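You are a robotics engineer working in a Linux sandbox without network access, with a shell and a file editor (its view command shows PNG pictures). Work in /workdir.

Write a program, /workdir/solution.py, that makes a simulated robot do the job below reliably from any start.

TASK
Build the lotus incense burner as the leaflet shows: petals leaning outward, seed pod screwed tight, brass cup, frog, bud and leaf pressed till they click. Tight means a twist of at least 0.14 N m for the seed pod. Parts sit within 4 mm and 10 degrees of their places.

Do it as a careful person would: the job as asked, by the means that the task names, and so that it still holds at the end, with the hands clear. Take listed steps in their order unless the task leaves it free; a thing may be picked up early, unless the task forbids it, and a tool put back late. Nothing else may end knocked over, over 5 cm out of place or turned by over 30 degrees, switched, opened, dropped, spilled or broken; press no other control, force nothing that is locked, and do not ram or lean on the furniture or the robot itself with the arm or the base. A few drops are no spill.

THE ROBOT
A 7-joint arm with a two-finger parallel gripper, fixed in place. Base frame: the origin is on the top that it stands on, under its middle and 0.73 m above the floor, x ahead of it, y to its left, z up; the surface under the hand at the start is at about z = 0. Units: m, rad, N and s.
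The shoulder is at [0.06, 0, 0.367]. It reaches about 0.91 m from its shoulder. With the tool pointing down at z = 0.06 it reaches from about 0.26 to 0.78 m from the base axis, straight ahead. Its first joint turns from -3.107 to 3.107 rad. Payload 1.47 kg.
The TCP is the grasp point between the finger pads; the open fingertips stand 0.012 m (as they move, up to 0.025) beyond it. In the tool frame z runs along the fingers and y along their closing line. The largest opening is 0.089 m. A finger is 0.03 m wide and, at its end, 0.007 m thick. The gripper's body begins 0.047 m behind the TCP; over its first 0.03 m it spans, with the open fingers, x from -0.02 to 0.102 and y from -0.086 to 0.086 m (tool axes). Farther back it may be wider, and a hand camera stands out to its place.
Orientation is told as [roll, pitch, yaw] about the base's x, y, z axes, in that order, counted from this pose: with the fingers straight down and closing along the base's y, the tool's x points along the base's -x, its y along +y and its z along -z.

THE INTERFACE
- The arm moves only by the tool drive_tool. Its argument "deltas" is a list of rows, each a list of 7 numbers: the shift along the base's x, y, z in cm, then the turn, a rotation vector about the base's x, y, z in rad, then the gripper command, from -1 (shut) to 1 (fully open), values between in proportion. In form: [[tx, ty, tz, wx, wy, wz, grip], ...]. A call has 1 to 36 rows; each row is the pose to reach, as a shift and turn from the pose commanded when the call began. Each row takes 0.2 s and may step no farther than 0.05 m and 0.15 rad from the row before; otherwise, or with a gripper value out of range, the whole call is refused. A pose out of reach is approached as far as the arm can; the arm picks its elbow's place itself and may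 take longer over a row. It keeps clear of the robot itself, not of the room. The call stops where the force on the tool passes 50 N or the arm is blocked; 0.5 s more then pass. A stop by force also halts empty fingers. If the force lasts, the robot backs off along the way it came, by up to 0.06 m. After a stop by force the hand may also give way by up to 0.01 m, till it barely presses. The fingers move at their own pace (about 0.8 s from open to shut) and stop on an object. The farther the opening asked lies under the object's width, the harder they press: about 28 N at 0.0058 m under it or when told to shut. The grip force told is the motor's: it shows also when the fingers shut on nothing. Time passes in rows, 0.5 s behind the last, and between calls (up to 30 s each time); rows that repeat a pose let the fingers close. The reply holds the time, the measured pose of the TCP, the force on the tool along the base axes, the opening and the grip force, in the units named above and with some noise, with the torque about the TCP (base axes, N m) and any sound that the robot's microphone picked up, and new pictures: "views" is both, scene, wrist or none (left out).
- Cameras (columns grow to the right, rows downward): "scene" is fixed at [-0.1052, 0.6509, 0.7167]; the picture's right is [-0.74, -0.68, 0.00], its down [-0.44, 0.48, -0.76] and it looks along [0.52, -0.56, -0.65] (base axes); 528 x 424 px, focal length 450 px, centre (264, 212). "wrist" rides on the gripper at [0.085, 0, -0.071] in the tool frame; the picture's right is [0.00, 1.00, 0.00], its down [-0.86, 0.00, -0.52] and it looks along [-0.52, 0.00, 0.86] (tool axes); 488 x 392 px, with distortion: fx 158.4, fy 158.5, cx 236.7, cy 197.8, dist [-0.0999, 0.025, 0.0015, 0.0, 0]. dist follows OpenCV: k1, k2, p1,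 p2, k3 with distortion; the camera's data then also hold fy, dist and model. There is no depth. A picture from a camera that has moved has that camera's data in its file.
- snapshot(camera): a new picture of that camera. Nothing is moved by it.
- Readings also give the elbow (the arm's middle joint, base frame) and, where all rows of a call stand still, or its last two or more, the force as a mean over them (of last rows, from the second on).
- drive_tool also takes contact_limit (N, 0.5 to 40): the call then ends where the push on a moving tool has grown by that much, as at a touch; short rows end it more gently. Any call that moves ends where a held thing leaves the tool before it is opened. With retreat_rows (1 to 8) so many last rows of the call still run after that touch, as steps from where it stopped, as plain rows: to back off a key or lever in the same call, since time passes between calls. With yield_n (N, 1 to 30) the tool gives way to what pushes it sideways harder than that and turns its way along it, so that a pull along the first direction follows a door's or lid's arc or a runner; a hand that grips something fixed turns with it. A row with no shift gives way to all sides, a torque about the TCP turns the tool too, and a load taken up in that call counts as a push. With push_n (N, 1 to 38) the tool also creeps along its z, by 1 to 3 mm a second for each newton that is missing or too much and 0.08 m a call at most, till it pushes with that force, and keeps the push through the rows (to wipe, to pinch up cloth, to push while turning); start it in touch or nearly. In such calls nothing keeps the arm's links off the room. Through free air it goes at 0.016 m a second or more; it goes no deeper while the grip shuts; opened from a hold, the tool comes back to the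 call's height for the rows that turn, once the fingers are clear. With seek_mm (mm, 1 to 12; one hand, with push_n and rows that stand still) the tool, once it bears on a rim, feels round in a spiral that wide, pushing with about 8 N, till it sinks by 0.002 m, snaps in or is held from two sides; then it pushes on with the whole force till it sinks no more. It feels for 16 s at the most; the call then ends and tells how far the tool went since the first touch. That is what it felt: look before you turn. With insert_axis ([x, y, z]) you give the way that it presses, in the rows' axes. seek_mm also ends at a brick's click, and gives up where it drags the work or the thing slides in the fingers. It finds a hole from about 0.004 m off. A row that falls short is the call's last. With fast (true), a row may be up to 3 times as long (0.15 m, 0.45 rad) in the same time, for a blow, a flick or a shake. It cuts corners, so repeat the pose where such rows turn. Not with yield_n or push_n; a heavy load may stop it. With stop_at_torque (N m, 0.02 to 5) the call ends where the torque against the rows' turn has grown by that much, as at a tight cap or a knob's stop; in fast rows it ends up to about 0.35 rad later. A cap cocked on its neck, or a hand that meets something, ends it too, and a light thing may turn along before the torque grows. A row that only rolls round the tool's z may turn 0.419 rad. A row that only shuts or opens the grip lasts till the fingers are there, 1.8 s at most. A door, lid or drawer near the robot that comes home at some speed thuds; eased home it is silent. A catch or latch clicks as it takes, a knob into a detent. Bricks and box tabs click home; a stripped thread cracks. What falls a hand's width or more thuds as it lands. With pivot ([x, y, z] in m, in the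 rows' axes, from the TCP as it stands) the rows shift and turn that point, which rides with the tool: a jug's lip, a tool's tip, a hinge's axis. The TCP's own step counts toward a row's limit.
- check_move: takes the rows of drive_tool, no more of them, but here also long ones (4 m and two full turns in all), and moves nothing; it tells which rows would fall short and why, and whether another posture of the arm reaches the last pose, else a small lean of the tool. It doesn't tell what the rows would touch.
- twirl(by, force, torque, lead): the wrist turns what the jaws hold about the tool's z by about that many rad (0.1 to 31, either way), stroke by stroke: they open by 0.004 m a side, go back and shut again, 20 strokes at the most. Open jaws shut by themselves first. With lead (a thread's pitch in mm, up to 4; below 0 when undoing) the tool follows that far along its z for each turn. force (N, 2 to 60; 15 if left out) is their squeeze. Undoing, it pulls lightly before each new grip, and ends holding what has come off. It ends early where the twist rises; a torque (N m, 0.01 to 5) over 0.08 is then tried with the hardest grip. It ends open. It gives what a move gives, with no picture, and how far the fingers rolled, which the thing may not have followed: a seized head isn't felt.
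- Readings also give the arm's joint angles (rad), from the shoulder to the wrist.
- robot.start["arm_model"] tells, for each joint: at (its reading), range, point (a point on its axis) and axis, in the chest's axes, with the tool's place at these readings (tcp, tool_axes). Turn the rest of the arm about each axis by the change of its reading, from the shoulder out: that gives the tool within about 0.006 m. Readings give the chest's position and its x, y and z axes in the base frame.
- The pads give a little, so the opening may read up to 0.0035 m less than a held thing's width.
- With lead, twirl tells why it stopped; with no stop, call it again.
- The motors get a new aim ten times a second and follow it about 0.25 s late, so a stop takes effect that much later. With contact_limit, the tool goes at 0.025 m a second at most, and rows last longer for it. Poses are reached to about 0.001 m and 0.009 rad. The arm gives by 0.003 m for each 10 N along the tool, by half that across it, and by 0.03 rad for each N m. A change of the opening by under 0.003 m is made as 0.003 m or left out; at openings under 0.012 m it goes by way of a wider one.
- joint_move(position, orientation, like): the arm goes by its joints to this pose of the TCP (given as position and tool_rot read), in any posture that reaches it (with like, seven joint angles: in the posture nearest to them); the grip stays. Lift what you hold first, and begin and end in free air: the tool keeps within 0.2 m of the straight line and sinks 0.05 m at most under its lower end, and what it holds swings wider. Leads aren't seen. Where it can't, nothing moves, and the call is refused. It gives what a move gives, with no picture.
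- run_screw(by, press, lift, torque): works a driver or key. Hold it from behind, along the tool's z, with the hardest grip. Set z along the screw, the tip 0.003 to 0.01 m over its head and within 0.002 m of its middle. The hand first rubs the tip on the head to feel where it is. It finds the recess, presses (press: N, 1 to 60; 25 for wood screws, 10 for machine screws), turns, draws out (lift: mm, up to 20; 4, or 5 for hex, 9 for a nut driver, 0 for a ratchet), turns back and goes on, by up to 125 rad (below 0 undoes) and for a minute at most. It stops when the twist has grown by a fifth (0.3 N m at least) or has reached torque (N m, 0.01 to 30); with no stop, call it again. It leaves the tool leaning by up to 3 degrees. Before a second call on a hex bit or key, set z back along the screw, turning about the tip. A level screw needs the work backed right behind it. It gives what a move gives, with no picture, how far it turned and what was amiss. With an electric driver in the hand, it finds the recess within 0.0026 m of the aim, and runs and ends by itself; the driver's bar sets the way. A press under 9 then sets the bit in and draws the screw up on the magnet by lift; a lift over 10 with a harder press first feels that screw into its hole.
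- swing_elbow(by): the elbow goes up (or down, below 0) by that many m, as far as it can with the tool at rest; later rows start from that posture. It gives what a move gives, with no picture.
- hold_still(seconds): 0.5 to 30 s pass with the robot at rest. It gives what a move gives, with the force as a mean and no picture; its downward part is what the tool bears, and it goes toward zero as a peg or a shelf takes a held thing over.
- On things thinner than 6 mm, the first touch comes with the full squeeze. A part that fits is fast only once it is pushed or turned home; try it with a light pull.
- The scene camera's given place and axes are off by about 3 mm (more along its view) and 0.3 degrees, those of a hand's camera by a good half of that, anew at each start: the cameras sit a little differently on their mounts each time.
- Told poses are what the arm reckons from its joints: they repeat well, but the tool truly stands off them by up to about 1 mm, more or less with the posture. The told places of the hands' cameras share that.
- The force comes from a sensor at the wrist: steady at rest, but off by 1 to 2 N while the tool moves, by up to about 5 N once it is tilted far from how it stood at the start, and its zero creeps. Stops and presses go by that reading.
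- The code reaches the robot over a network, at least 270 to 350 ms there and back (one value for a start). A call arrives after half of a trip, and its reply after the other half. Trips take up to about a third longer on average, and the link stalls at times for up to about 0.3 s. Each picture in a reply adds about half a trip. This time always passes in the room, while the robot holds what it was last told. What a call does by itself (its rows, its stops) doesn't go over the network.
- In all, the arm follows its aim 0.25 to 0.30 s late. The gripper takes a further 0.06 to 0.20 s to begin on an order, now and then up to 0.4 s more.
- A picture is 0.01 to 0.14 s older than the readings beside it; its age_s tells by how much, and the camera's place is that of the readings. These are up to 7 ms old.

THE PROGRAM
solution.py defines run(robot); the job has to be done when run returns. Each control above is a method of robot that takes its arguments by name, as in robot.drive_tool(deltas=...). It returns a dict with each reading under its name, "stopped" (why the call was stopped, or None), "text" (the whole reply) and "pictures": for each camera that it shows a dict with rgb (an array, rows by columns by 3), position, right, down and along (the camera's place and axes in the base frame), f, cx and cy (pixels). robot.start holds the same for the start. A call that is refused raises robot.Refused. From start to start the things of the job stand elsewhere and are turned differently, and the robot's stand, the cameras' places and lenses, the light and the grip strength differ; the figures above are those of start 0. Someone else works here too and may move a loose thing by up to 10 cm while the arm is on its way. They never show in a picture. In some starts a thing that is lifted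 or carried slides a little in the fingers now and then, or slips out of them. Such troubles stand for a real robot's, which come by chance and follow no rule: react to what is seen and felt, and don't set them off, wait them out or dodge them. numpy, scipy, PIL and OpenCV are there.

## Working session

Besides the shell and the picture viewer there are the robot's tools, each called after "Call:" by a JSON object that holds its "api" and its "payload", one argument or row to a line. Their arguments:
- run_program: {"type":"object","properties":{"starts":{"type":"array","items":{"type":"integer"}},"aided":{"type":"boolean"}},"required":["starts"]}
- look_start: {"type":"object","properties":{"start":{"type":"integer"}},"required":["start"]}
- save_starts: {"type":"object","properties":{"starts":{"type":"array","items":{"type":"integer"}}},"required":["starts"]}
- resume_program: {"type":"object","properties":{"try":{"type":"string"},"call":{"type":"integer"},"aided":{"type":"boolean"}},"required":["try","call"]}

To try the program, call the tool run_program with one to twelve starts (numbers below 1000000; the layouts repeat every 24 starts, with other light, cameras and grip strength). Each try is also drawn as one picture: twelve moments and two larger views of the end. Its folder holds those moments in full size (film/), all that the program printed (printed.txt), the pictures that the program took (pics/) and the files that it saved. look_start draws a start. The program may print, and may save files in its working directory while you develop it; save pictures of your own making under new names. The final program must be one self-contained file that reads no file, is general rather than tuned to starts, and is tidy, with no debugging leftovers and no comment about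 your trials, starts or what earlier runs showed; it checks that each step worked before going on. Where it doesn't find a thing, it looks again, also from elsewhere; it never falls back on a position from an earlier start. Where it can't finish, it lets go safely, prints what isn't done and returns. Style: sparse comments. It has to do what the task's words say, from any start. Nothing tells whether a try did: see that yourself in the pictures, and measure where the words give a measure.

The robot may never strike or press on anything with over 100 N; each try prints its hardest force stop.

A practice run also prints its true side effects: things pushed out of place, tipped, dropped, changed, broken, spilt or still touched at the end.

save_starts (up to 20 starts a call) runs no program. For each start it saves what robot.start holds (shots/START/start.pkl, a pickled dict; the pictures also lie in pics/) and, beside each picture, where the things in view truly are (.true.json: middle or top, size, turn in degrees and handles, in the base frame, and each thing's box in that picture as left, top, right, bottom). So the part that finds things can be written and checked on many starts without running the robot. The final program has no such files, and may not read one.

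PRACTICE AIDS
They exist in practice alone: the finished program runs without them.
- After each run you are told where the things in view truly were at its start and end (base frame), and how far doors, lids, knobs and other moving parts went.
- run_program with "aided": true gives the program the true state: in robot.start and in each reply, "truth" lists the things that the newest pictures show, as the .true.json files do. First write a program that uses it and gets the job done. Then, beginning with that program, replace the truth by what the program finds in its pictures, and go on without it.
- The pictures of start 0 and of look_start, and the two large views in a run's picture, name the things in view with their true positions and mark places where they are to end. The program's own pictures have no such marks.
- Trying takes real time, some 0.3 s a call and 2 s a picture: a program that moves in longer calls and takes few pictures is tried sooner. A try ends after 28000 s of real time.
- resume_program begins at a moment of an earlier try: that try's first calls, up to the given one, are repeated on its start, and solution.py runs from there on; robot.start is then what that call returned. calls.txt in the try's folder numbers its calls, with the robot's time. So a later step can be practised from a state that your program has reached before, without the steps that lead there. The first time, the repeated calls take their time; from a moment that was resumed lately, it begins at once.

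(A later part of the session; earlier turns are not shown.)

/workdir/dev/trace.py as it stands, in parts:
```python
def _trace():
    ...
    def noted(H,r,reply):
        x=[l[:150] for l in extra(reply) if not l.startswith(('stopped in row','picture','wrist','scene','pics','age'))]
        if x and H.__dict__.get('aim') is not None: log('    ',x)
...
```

```bash
cd /workdir; sed -i "s/'stopped in row','picture'/'stopped in row','mean force','picture'/" dev/trace.py; grep -v "mean force" runs/017_start30/log.txt | tail -n +5 | cut -c1-150 | head -14;  grep -v "mean force" runs/017_start31/log.txt | sed -n '18,62p' | cut -c1-150; grep -v "mean force" runs/017_start31/log.txt | grep -A12 "^#125" | cut -c1-150; sed -n 36,48p runs/017_start30/calls.txt | cut -c1-200
```

```text
  ! advance the seed pod slipped out
#31 t154 seed pod [223, -427, 42] t180 y-129 m0.81 views 2
  no plan
  ! advance no grip on the seed pod
#33 t167 seed pod [223, -427, 42] t180 y-128 m0.81 views 2
  no plan
  ! advance no grip on the seed pod
#35 t179 seed pod [223, -427, 42] t179 y30 m0.80 views 2
  no plan
  ! advance no grip on the seed pod
#37 t190 seed pod [223, -427, 42] t180 y31 m0.85 views 2
  no plan
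  ! advance no grip on the seed pod
end 193.3
   #35 h9.0 [-0.1 -0.6] [0.1 0.2] s0.78 f0.92 F [0 0 0] 
   #36 h5.2 [-0.1 -0.5] [0.  0.1] s0.74 f0.93 F [0 0 1] STOP
   #37 h9.5 [-0.4 -0.3] [0. 0.] s0.78 f0.92 F [0 0 0] 
   #38 h6.2 [0.5 0.5] [0.2 0.1] s0.69 f0.92 F [0 0 1] STOP
   #39 h10.6 [0.5 0.5] [ 0. -0.] s0.69 f0.91 F [0 0 0] 
   #40 h6.7 [-0.9  0.4] [ 0.  -0.1] s0.72 f0.92 F [1 0 0] STOP
   #41 h10.7 [-0.8  0.5] [-0.1 -0.2] s0.75 f0.91 F [0 0 0] 
   #42 h5.1 [ 0.5 -0.5] [0.3 0.2] s0.73 f0.92 F [0 0 0] STOP
   #43 h9.8 [ 0.5 -0.4] [0.1 0.1] s0.77 f0.89 F [0 0 0] 
   #44 h7.4 [-0.3  1.3] [0.4 0.4] s0.75 f0.92 F [0 0 0] STOP
   #45 h11.7 [-0.1  1.5] [0.1 0.3] s0.68 f0.91 F [0 0 0] 
   #46 h4.9 [-0.2 -0.9] [0.7 0.8] s0.73 f0.92 F [ 1  1 -1] STOP
     ['heard: snap']
   #47 h-3.7 [ 4.1 -6.7] [-6.6 -4.2] s0.89 f0.92 F [2 2 0] STOP
#50 t320 pink petal [444, -15, 7] t69 y-100 m0.90 views 2
  plan 4.2 to rack [273, -35, 20] t0 y174 lean take 27 leave 42 pad [-7.  0. 22.] cam in 4s
  held #53 w34.4 s0.84 [-7.  -0.4 21.9] [2. 2. 1.]
   #54 h79.5 [-1.5 -0.2] [-0.3  3.1 -1.4] s0.86 f0.95 F [0 1 0] 
   #55 h35.2 [ 0.2 -0.2] [-0.2  0.4 -0.2] s0.72 f0.96 F [-1  1  0] 
   #56 h17.1 [0.6 0.2] [ 0.3 -0.6  0.2] s0.71 f0.91 F [-1  1  0] 
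   #57 h13.6 [0.5 0.2] [-0.7 -1.5  0.1] s0.74 f0.92 F [-1  1  1] STOP
   #58 h17.3 [0.6 0.3] [-0.8 -2.3  0.2] s0.74 f0.90 F [-1  0  1] 
   #59 h5.2 [-0.4 -0.7] [0.5 0.3 0.2] s0.89 f0.88 F [0 0 0] STOP
   #60 h1.0 [-0.4  0.1] [0.1 0.  0.3] s0.93 f0.68 F [-1  0  1] STOP
#63 t388 pink petal [272, -36, 21] t2 y173 m0.62 views 2
  plan 0.6 to dish [259, 199, 41] t0 y174 lean take 22 leave 24 pad [11.  0. 14.] cam in 1s
  held #66 w34.0 s0.82 [12.3  0.  13.3] [ 0. -4. -0.]
   #67 h79.0 [-0.  -0.4] [-1.  -2.7  0.1] s0.76 f0.90 F [0 0 0] 
   #68 h35.1 [-0.2  0.5] [ 0.4 -0.2 -0.2] s0.86 f0.88 F [0 0 0] 
   #69 h17.0 [0.4 0.3] [ 0.5 -0.3 -0.1] s0.80 f0.87 F [0 0 0] 
   #70 h10.9 [0.6 0.1] [-0.1 -0.3 -0.1] s0.76 f0.85 F [-1  0  1] STOP
   #71 h14.6 [0.5 0.2] [-0.  -0.4 -0.2] s0.80 f0.87 F [0 0 0] 
   #72 h12.7 [-0.7 -0.4] [0.2 0.3 0.4] s0.77 f0.88 F [0 0 1] STOP
   #73 h17.0 [-0.7 -0.2] [0.2 0.3 0.3] s0.83 f0.88 F [0 1 0] 
   #74 h12.6 [-0.1  0.9] [-0.1 -0.1 -0.2] s0.75 f0.87 F [0 0 1] STOP
   #75 h16.7 [0.1 1.2] [ 0.  -0.1 -0.2] s0.82 f0.87 F [0 0 0] 
   #76 h12.7 [-0.4 -1. ] [ 0.1 -0.1 -0.2] s0.79 f0.87 F [0 0 1] STOP
   #77 h16.8 [-0.4 -0.7] [ 0.1 -0.1 -0.2] s0.85 f0.87 F [0 1 0] 
   #78 h11.0 [0.9 0.1] [ 0.1 -0.1  0.3] s0.80 f0.87 F [0 0 1] STOP
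   #79 h15.0 [1.2 0.4] [ 0.2 -0.2  0.2] s0.82 f0.87 F [0 1 0] 
   #80 h12.8 [-2.   0.1] [-0.1  0.2  0.2] s0.77 f0.88 F [0 0 0] STOP
   #81 h17.3 [-1.9  0.4] [-0.1  0.2  0.2] s0.87 f0.88 F [0 0 0] 
   #82 h12.9 [ 0.6 -1.5] [-0.1  0.3 -0.2] s0.79 f0.87 F [0 0 1] STOP
   #83 h16.9 [ 0.6 -1.4] [-0.   0.2 -0.2] s0.85 f0.87 F [0 0 0] 
   #84 h11.0 [1.  1.1] [ 0.3 -0.2 -0.2] s0.77 f0.88 F [0 0 0] STOP
#125 t584 pink petal [509, -214, 7] t69 y7 m0.87 views 2
  plan 4.6 to rack [273, -36, 20] t0 y175 lean take 9 leave 60 pad [-0. -0. 20.] cam out 4s
  held #128 w33.2 s0.87 [-0.  -0.3 20.3] [-1. -0.  0.]
   #129 h80.0 [ 0.1 -0.3] [-0.7 -0.5 -0.4] s0.76 f0.89 F [-1  1  1] 
   #130 h35.1 [ 0.4 -0.3] [0.1 0.  0. ] s0.65 f0.92 F [-1  1  1] 
   #131 h17.5 [-0.2  0.1] [ 0.6 -0.4 -0.1] s0.68 f0.94 F [0 1 2] STOP
   #132 h17.0 [-1.3  0.2] [ 0.7  0.7 -0.3] s0.69 f0.94 F [0 1 2] STOP
   #133 h21.3 [-0.5  0.3] [ 0.6  1.2 -0.2] s0.73 f0.94 F [0 1 0] 
   #134 h16.7 [-1.3  0.1] [-0.1  0.2 -0.1] s0.75 f0.93 F [0 1 2] STOP
   #135 h20.2 [-0.2 -0.1] [-0.2  0.4 -0.2] s0.74 f0.93 F [-1  1  1] 
   #136 h16.5 [-1.2  0.5] [ 0.2 -0.1  0.2] s0.74 f0.93 F [-1  1  2] STOP
   #137 h20.2 [0.4 0.2] [0.2 0.2 0.3] s0.76 f0.94 F [-1  1  1] 
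   #138 h16.2 [-1.  -0.2] [ 0.2 -0.  -0.4] s0.72 f0.93 F [0 0 2] STOP
36 84.4 s drive_tool
37 87.5 s drive_tool
38 90.8 s drive_tool
39 91.9 s drive_tool
40 94.5 s drive_tool
41 96.6 s drive_tool
42 98.2 s drive_tool
43 101.5 s drive_tool
44 103.4 s drive_tool
45 105.7 s drive_tool
46 107.5 s drive_tool
47 109.6 s joint_move
48 110.7 s drive_tool
```

View /workdir/runs/017_start30/film.png

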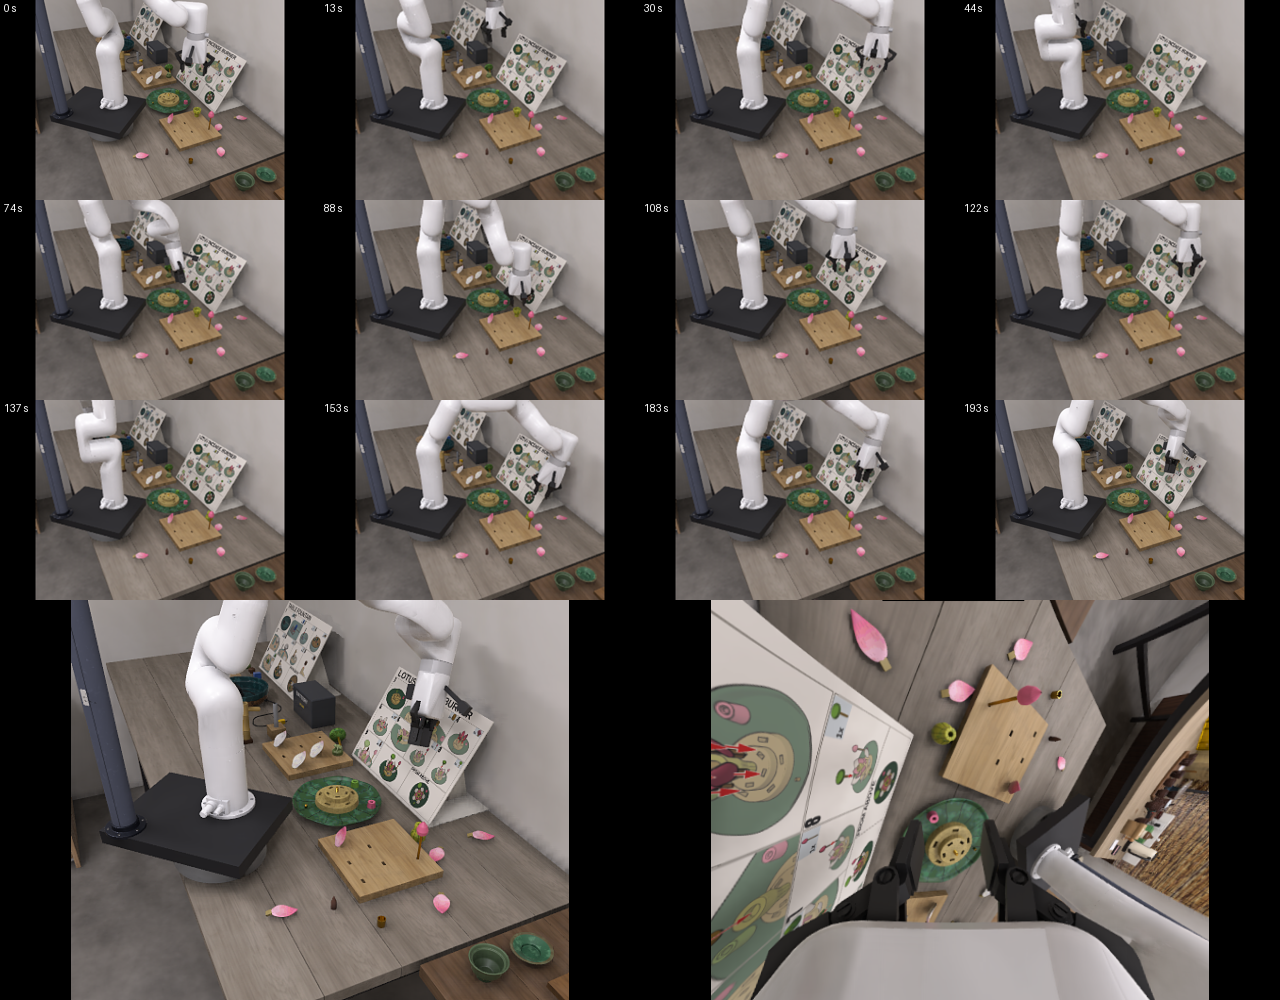

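```bash
cd /workdir && ls && wc -l src/*.py dev/*.py
```

```text
dev
pics
runs
shots
solution.py
src
start0
view
    97 src/10_geom.py
   116 src/20_shapes.py
    98 src/25_parts.py
   295 src/30_view.py
    83 src/40_chain.py
   237 src/50_hand.py
   257 src/60_world.py
    45 src/65_clutter.py
   198 src/70_plan.py
   115 src/75_scout.py
   196 src/80_skills.py
    71 src/90_run.py
    99 dev/base.py
    14 dev/cam.py
    25 dev/dbg.py
    30 dev/e_collect.py
    34 dev/e_peck.py
    39 dev/env.py
    32 dev/f_petal.py
    18 dev/f_round.py
    19 dev/f_round2.py
    98 dev/fit.py
    58 dev/fitdish.py
    35 dev/fitmodels.py
    55 dev/fitpetal.py
    12 dev/lay.py
    20 dev/sheet.py
    16 dev/t_cal.py
     9 dev/t_chain.py
    44 dev/t_col.py
    22 dev/t_find.py
    17 dev/t_plan.py
    55 dev/trace.py
  2559 total
```

```bash
cd /workdir && cat src/00_*.py src/10_geom.py src/20_shapes.py src/25_parts.py 2>/dev/null
```

```text
"""Builds the lotus incense burner in the leaflet's order, guided by the wrist camera and by touch."""
import cv2
import numpy as np
from numpy.linalg import inv, norm
from scipy import ndimage
from scipy.interpolate import CubicSpline
from scipy.spatial import ConvexHull, cKDTree
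from scipy.spatial.transform import Rotation

MM = 0.001
DEG = np.pi / 180
UP = np.array([0.0, 0.0, 1.0])
LEVEL = 1 - UP
TOOL_DOWN = np.diag([-1.0, 1.0, -1.0])


class Setback(Exception):
    """A step did not work out and has to be looked at anew."""


# ---------------------------------------------------------------- geometry

def unit(v):
    return v / (norm(v, axis=-1, keepdims=True) + 1e-12)


def pose(turn=(0, 0, 0), at=(0, 0, 0)):
    """4x4 poses from rotation vectors and positions; both broadcast."""
    turn, at = np.broadcast_arrays(np.asarray(turn, float), np.asarray(at, float))
    T = np.zeros(turn.shape[:-1] + (4, 4))
    T[..., :3, :3] = Rotation.from_rotvec(turn.reshape(-1, 3).copy()).as_matrix().reshape(turn.shape + (3,))
    T[..., :3, 3] = at
    T[..., 3, 3] = 1
    return T


def frame(axes, at):
    return pose(Rotation.from_matrix(axes).as_rotvec(), at)


def shift(*v):
    return pose(at=np.squeeze(v))


def yawed(angle):
    return pose(np.multiply.outer(angle, (0, 0, 1.0)))


def pitched(angle):
    return pose(np.multiply.outer(angle, (0, 1.0, 0)))


def rotvec(T):
    return Rotation.from_matrix(T[..., :3, :3].reshape(-1, 3, 3)).as_rotvec().reshape(T.shape[:-2] + (3,))


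def put(T, points):
    points = np.asarray(points, float)
    if T.ndim == 2:
        return points @ T[:3, :3].T + T[:3, 3]
    return points @ np.swapaxes(T[..., :3, :3], -1, -2) + T[..., None, :3, 3]


def about(point, turn):
    return pose(turn, point) @ shift(-np.asarray(point))


def between(A, B, share):
    T = pose(np.multiply.outer(share, rotvec(B @ inv(A)))) @ A
    T[..., :3, 3] = A[:3, 3] + np.multiply.outer(share, B[:3, 3] - A[:3, 3])
    return T


def gap(A, B):
    return norm(A[:3, 3] - B[:3, 3]), norm(rotvec(A @ inv(B)))


def tilt_of(T):
    return np.arccos(np.clip(T[..., 2, 2], -1, 1))


def heading(v):
    return np.arctan2(v[..., 1], v[..., 0])


def polar(angle, radius=1.0, z=0.0):
    return np.stack(np.broadcast_arrays(radius * np.cos(angle), radius * np.sin(angle), z), -1)


def lattice(*axes):
    return np.stack(np.meshgrid(*axes, indexing='ij'), -1).reshape(-1, len(axes))


def thinned(points, step):
    return points[np.unique(np.round(points / step).astype(int), axis=0, return_index=True)[1]]


# ---------------------------------------------------------------- shapes (sizes given in mm)

def lathe(profile, sides=32, step=2.0, at=(0, 0)):
    """Mesh of rings from (radius, height) pairs that run from the bottom upward."""
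    profile = np.array(profile, float)
    rings = np.vstack([profile[:1]] + [np.linspace(a, b, int(np.ceil(norm(b - a) / step)) + 1)[1:]
                                       for a, b in zip(profile, profile[1:])])
    radius = np.maximum(rings[:, :1], 0.01) * (1 + (np.pi / sides) ** 2 / 3)
    return (polar(np.arange(sides) * 2 * np.pi / sides, radius, rings[:, 1:]) + (*at, 0)) * MM


def slab(thick, wide, low, high, counts=(3, 7, 7), bevel=0.4):
    x, y = thick / 2, wide / 2
    half = np.vstack([np.linspace((x, bevel - y), (x, y - bevel), counts[1] + 1),
                      np.linspace((x - bevel, y), (bevel - x, y), counts[0] + 1)])
    ring = np.vstack([half, -half])
    inset = ring * (1 - bevel / x, 1 - bevel / y)
    rings = [ring * 0.01, inset] + [ring] * (counts[2] + 1) + [inset, ring * 0.01]
    heights = np.r_[low, low, np.linspace(low + bevel, high - bevel, counts[2] + 1), high, high]
    return np.array([np.c_[r, np.full(len(r), z)] for r, z in zip(rings, heights)]) * MM


def egg(centre, radii, pitch=0.0):
    angles = np.linspace(0, np.pi, 11)
    ball = lathe(np.c_[np.sin(angles), -np.cos(angles)], 16)
    return put(shift(np.multiply(centre, MM)) @ pitched(pitch * DEG), ball * radii)


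def blade(lean, length, bow, half_width, hollow, thick):
    """A petal's blade, from tables along its length; it leans toward +x."""
    s = np.r_[0, np.linspace(0, 1, 29), 1]
    stations = (0, 0.07, 0.2, 0.4, 0.6, 0.8, 0.93, 1)
    bow, half_width, hollow, thick = (CubicSpline(stations, row)(s)[:, None]
                                      for row in (bow, half_width, hollow, thick))
    around, ends = (np.arange(28) + 0.5) * np.pi / 14, np.r_[0.02, np.ones(29), 0.02][:, None]
    across, side = np.sin(around) * ends, np.sign(np.cos(around)) * np.abs(np.cos(around)) ** 0.6 * ends
    along = length[0] + (length[1] - length[0]) * s[:, None] + 0 * across
    mesh = np.stack([bow - hollow * across ** 2 + thick / 2 * side, half_width * across, along], -1)
    return put(pitched(lean * DEG), mesh * MM)


def spots(faces, count):
    """An even choice of faces (middle, normal, area, paint), each standing for the area around it."""
    keys = np.hstack([faces[:, :3] / np.sqrt(faces[:, 6].sum()), 0.12 * faces[:, 3:6]])
    far, owner, chosen = np.full(len(faces), np.inf), np.zeros(len(faces), int), []
    for k in range(count):
        chosen.append(far.argmax())
        new = norm(keys - keys[chosen[-1]], axis=1)
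        owner[new < far], far = k, np.minimum(far, new)
    area = np.bincount(owner, faces[:, 6], count)
    mean = np.stack([np.bincount(owner, faces[:, 6] * column, count) for column in faces[:, :6].T], 1)
    return np.c_[mean / (area[:, None] + 1e-12), area / 2, faces[chosen, 7]]


class Shape:
    """Ring meshes, each with its paint; marks are painted or sharp edges on upward faces, with outward normals."""

    def __init__(self, *pieces, marks=None, lowest=-1.0, tint=None):
        self.lowest, self.paints = lowest, [paint for _, paint in pieces]
        self.meshes = [mesh for mesh, _ in pieces]
        edges, faces = [], []
        for mesh, paint in pieces:
            beside = np.roll(mesh, -1, 1)
            area = np.cross(beside[:-1] - mesh[1:], beside[1:] - mesh[:-1])
            normal = unit(area * 1e6)
            for a, b, left, right in ((mesh[1:-1], beside[1:-1], normal[:-1], normal[1:]),
                                      (mesh[:-1], mesh[1:], np.roll(normal, 1, 1), normal)):
                edges.append(np.stack([(a + b) / 2, b - a, left, right], -2).reshape(-1, 4, 3))
            middle = (mesh[:-1] + mesh[1:] + beside[:-1] + beside[1:]) / 4
            faces.append(np.dstack([middle, normal, norm(area, axis=-1), np.full(area.shape[:2], paint)]))
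        self.middle, self.span, self.left, self.right = np.vstack(edges).transpose(1, 0, 2)
        self.spots = np.vstack([spots(f.reshape(-1, 8), 70 if i == 0 else 30) for i, f in enumerate(faces)])
        self.spots[70:, 6] *= 2
        if tint:
            paint, low, high = tint
            self.spots[:70, 7][(self.spots[:70, 2] > low * MM) & (self.spots[:70, 2] < high * MM)] = paint
            self.paints.append(paint)
        self.points = thinned(np.vstack([mesh.reshape(-1, 3) for mesh in self.meshes]), 1.5 * MM)
        self.centre = (self.points.min(0) + self.points.max(0)) / 2
        self.hull = self.points[ConvexHull(self.points).vertices]
        self.size = norm(self.points - self.centre, axis=1).max()
        self.marks = np.zeros((0, 2, 3)) if marks is None else np.array(marks)

    def draw(self, view, T, mask, corner=0, zoom=1):
        for mesh in self.meshes:
            rings = np.round((view.pixels(put(T, mesh)) - corner) * zoom * 16).astype('i4')
            for i in range(len(rings) - 1):
                cv2.fillConvexPoly(mask, cv2.convexHull(rings[i:i + 2].reshape(-1, 2)), 1, shift=4)
        return mask

    def outline(self, view, T):
        """Points on the visible edges, their outward directions in the picture and their weights."""
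        eye = put(inv(T), view.T[:3, 3])
        rays = unit(self.middle - eye)
        left, right = (self.left * rays).sum(1), (self.right * rays).sum(1)
        i = np.flatnonzero((left * right < 0) & (self.middle[:, 2] > self.lowest))
        outward = unit(np.abs(right[i, None]) * self.left[i] + np.abs(left[i, None]) * self.right[i])
        along = unit(np.cross(rays[i], outward))
        length = np.abs((self.span[i] * along).sum(1))
        marks = self.marks[unit(eye - self.marks[:, 0])[:, 2] > 0.45]
        points, outward = np.vstack([self.middle[i], marks[:, 0]]), np.vstack([outward, marks[:, 1]])
        along, length = np.vstack([along, np.cross(UP, marks[:, 1])]), np.r_[length, np.full(len(marks), 3 * MM)]
        at, ahead, out = (view.pixels(put(T, points + 1e-4 * d)) for d in (0, along, outward))
        weight = length * norm(ahead - at, axis=1) * 1e4
        normal = unit((ahead - at)[:, ::-1] * (1, -1))
        normal *= np.sign((normal * (out - at)).sum(1))[:, None]
        keep = (weight > 0.1) & view.inside(at, 5)
        if keep.any():
            corner = at[keep].min(0) - 4
            size = ((at[keep].max(0) + 4 - corner) * 3).astype(int)
            mask = self.draw(view, T, np.zeros(size[::-1], 'u1'), corner, 3)
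            beyond = np.clip(np.round((at + normal - corner) * 3).astype(int), 0, size - 1)
            keep[:len(i)] &= mask[beyond[:len(i), 1], beyond[:len(i), 0]] == 0
        return points[keep], normal[keep], np.minimum(weight[keep], 2.5) / 2


# ---------------------------------------------------------------- the parts

TOP, WOOD, GLAZE, KHAKI, WHITE, PINK, PALE, BRASS, LIME, MOSS, GREEN, BROWN = range(12)
# Hue and its tolerance in degrees, range of saturation, range of brightness; all against the table top.
PAINTS = {TOP: (0, 90, 0, 0.05, -0.5, 0.25), WOOD: (-63, 5, 0.17, 0.33, -0.5, 0.5),
          GLAZE: (-157, 9, 0.2, 0.6, -0.7, 0.5), KHAKI: (-80, 3, 0.17, 0.45, -0.7, 0.6),
          WHITE: (90, 90, 0, 0.12, 0.36, 2), PINK: (29, 8, 0.2, 0.9, -0.7, 2), PALE: (58, 35, 0.08, 0.6, 0.15, 2),
          BRASS: (-72, 8, 0.42, 2, -1.7, 1), LIME: (-95, 4, 0.35, 2, -0.9, 0.8),
          MOSS: (-113, 6, 0.22, 0.5, -0.9, 0.5), GREEN: (-122, 6, 0.45, 1.2, -0.9, 0.6),
          BROWN: (-23, 10, 0.11, 0.36, -2, -0.4)}
RACK_TOP = 20 * MM
TAB = 13 * MM
PINK_SEATS = yawed((180 + 72 * np.arange(5)) * DEG) @ shift(25.5 * MM, 0, 41 * MM)
WHITE_SEATS = yawed(72 * np.arange(5) * DEG) @ shift(46 * MM, 0, 27 * MM)
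GREEN_SOCKET, PINK_SOCKET, PEG = (76.05, 55.25), (76.05, -55.25), (-88, 0)


def ring_marks(at, radius, z, count):
    outward = polar(np.arange(count) * 2 * np.pi / count)
    return list(np.stack([(outward * radius + (*at, z)) * MM, outward], 1))


def slot_marks(seats, width):
    edge = [((s * 3, u * width, 0), (s, 0, 0)) for s in (1, -1) for u in np.linspace(-0.33, 0.33, 5)]
    edge += [((u, s * width / 2, 0), (0, s, 0)) for s in (1, -1) for u in (-0.8, 0.8)]
    return [(put(T, np.multiply(at, MM)), T[:3, :3] @ out) for T in seats for at, out in edge]


def socket(at):
    return lathe([(11.5, 13), (9.8, 24.5), (9.3, 25), (0, 25)], 24, at=at)


HUB = Shape((lathe([(57.1, 14), (57.1, 25.5), (56.6, 26.5), (55.6, 27), (35, 27), (35, 39.5), (34.5, 40.5),
                    (33.5, 41), (3.8, 41), (3.8, 55), (0, 55)], 96), KHAKI),
            (socket(GREEN_SOCKET), GREEN), (socket(PINK_SOCKET), PINK),
            marks=slot_marks(PINK_SEATS, 12) + slot_marks(WHITE_SEATS, 16)
            + ring_marks(GREEN_SOCKET, 3.8, 25, 8) + ring_marks(PINK_SOCKET, 3.8, 25, 8), lowest=16.5 * MM)
DISH = Shape((lathe([(116, 0), (120, 14), (114, 15), (100, 11), (58, 10)], 120, 4), GLAZE),
             *zip(HUB.meshes, (KHAKI, GREEN, PINK)), (lathe([(2.9, 10), (2.9, 20), (0, 20)], 8, at=PEG), BRASS))
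PINK_SLOTS = pose(at=np.array([(-75, -68, 20), (-75, 0, 20), (-75, 68, 20), (-5, -34, 20), (-5, 34, 20)]) * MM)
WHITE_SLOTS = pose(at=np.array([(-75, -74, 20), (-75, 0, 20), (-75, 74, 20), (0, -37, 20), (0, 37, 20)]) * MM)
PINK_HOLE, WHITE_HOLE = (75, -50), (80, 70)
PINK_RACK, WHITE_RACK = (Shape((slab(210, 220, 0, 20, (70, 70, 4)), WOOD), lowest=15 * MM,
                               marks=slot_marks(slots, width) + ring_marks(hole, 3.8, 20, 8))
                         for slots, width, hole in ((PINK_SLOTS, 12, PINK_HOLE), (WHITE_SLOTS, 16, WHITE_HOLE)))
PLATE = Shape((slab(280, 430, 0, 100), TOP))
LEAFLET = Shape((put(pitched(28.5 * DEG), slab(3, 420, 0, 301, (1, 50, 40))), WHITE))


class Kind:
    """A sort of part. Its z points up in the finished burner; hold is the middle of its grip, across y."""

    def __init__(self, name, shape, hold, width, lies, stem=0.0, spins=True, round=True):
        self.name, self.shape, self.spins, self.round = name, shape, spins, round and spins
        self.hold, self.width, self.stem = np.multiply(hold, MM), width * MM, stem * MM
        self.lies = np.multiply(lies, DEG)
        self.heart = shape.meshes[0].reshape(-1, 3).mean(0)

    def resting(self, tilt, height=0.0):
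        """Its pose at that tilt on a flat top, with the heart over the origin."""
        T = pitched(tilt) @ shift(-self.heart)
        return shift(0, 0, height - put(T, self.shape.hull)[:, 2].min()) @ T

    def rests(self, height):
        """Its poses at rest at that height, the commonest first; a stem or tab may stand in a hole."""
        standing = [self.resting(0, height - self.stem)] if self.stem and height else []
        return standing + [self.resting(tilt, height) for tilt in self.lies]


PINK_PETAL = Kind('pink petal', Shape(
    (blade(22.5, (-1.6, 53.1), (-0.3, 0.9, 2.5, 3.7, 3.4, 1.5, -0.4, -1.7), (5.7, 9.7, 14.6, 17.4, 15, 9.3, 4.4, 1.2),
           (0.4, 1.4, 3.5, 4.9, 3.4, 1.1, 0.2, 0), (4.9, 4.8, 4.7, 4.5, 4.2, 3.9, 3.6, 1.7)), PINK),
    (slab(5.7, 11.75, -13, 0.4), KHAKI), tint=(PALE, -5, 22)), (6.8, 0, 19), 34, (69, -113), 12.4, spins=False)
WHITE_PETAL = Kind('white petal', Shape(
    (blade(39, (-2.1, 58.4), (0.1, 1.5, 3.8, 6.1, 6.5, 4.7, 2.3, 0.5), (7.2, 12.3, 18.2, 22.8, 21.8, 14.2, 6.7, 1.5),
           (0.5, 1.9, 4.8, 7.9, 6.2, 1.7, 0.2, 0), (4.9, 4.9, 4.8, 4.7, 4.5, 4.3, 4.2, 2.1)), WHITE),
    (slab(5.8, 15.7, -13, 0.5), KHAKI), tint=(PALE, 40, 50)), (15.5, 0, 21.3), 45.5, (51.5, -128), 12.4, spins=False)
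POD = Kind('seed pod', Shape(
    (lathe([(0, 0), (10.4, 0), (11.6, 13), (18.6, 27.3), (18.6, 41.1), (18.1, 41.8), (9.2, 41.8), (9.2, 28), (0, 28)],
           40), LIME), marks=ring_marks((0, 0), 9.2, 41.8, 16)), (0, 0, 35), 37, (0, 73, 180))
CUP = Kind('brass cup', Shape(
    (lathe([(0, 0), (8.2, 0), (8.6, 0.6), (9, 18.6), (8.7, 19), (7, 19), (7, 3), (0, 3)], step=1.5), BRASS),
    marks=ring_marks((0, 0), 7, 19, 14)), (0, 0, 15), 18, (0, 90, 180))
CONE = Kind('incense cone', Shape(
    (lathe([(0, 0), (6.2, 0), (5.9, 18.6), (3.3, 26.9), (1, 33.5), (0, 34)], 24, 1.5), BROWN)), (0, 0, 16), 12, (0, 90))
FROG = Kind('frog', Shape(
    (lathe([(0, 0), (15.9, 0), (17, 1.7), (17, 11), (15.5, 13.5), (0, 14)], 40), MOSS),
    (egg((-1.9, 0, 23), (13.7, 7.1, 6.5), -27), MOSS), (egg((7.5, 0, 29.5), (7, 5.3, 3.2), -10), MOSS),
    *[(egg((-3.5, y, 19), (7, 3, 4.2), -25), MOSS) for y in (8.7, -8.7)]), (0, 0, 8), 34, (0, 100, -100), round=False)
BUD = Kind('bud', Shape(
    (lathe([(0, 87.5), (7.7, 88.2), (11.9, 92.8), (13.1, 99.5), (12, 105.9), (8.8, 114.1), (1.4, 123), (0, 123.2)]),
     PINK), (lathe([(0, 0), (2.3, 0), (3, 87.5)], 16, 2.5), BRASS)), (0, 0, 99), 26, (84,), 17)
LEAF = Kind('leaf', Shape(
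    (lathe([(0, 74.6), (3.7, 74.6), (22.4, 79.6), (26.9, 83), (27.2, 88), (26.5, 91), (0, 90)], 48), GREEN),
    (lathe([(0, 0), (2.7, 0), (3.1, 9), (3.7, 74.6)], 16, 2.5), BRASS)),
    (0, 0, 86), 54, (74, 180), 17)
```

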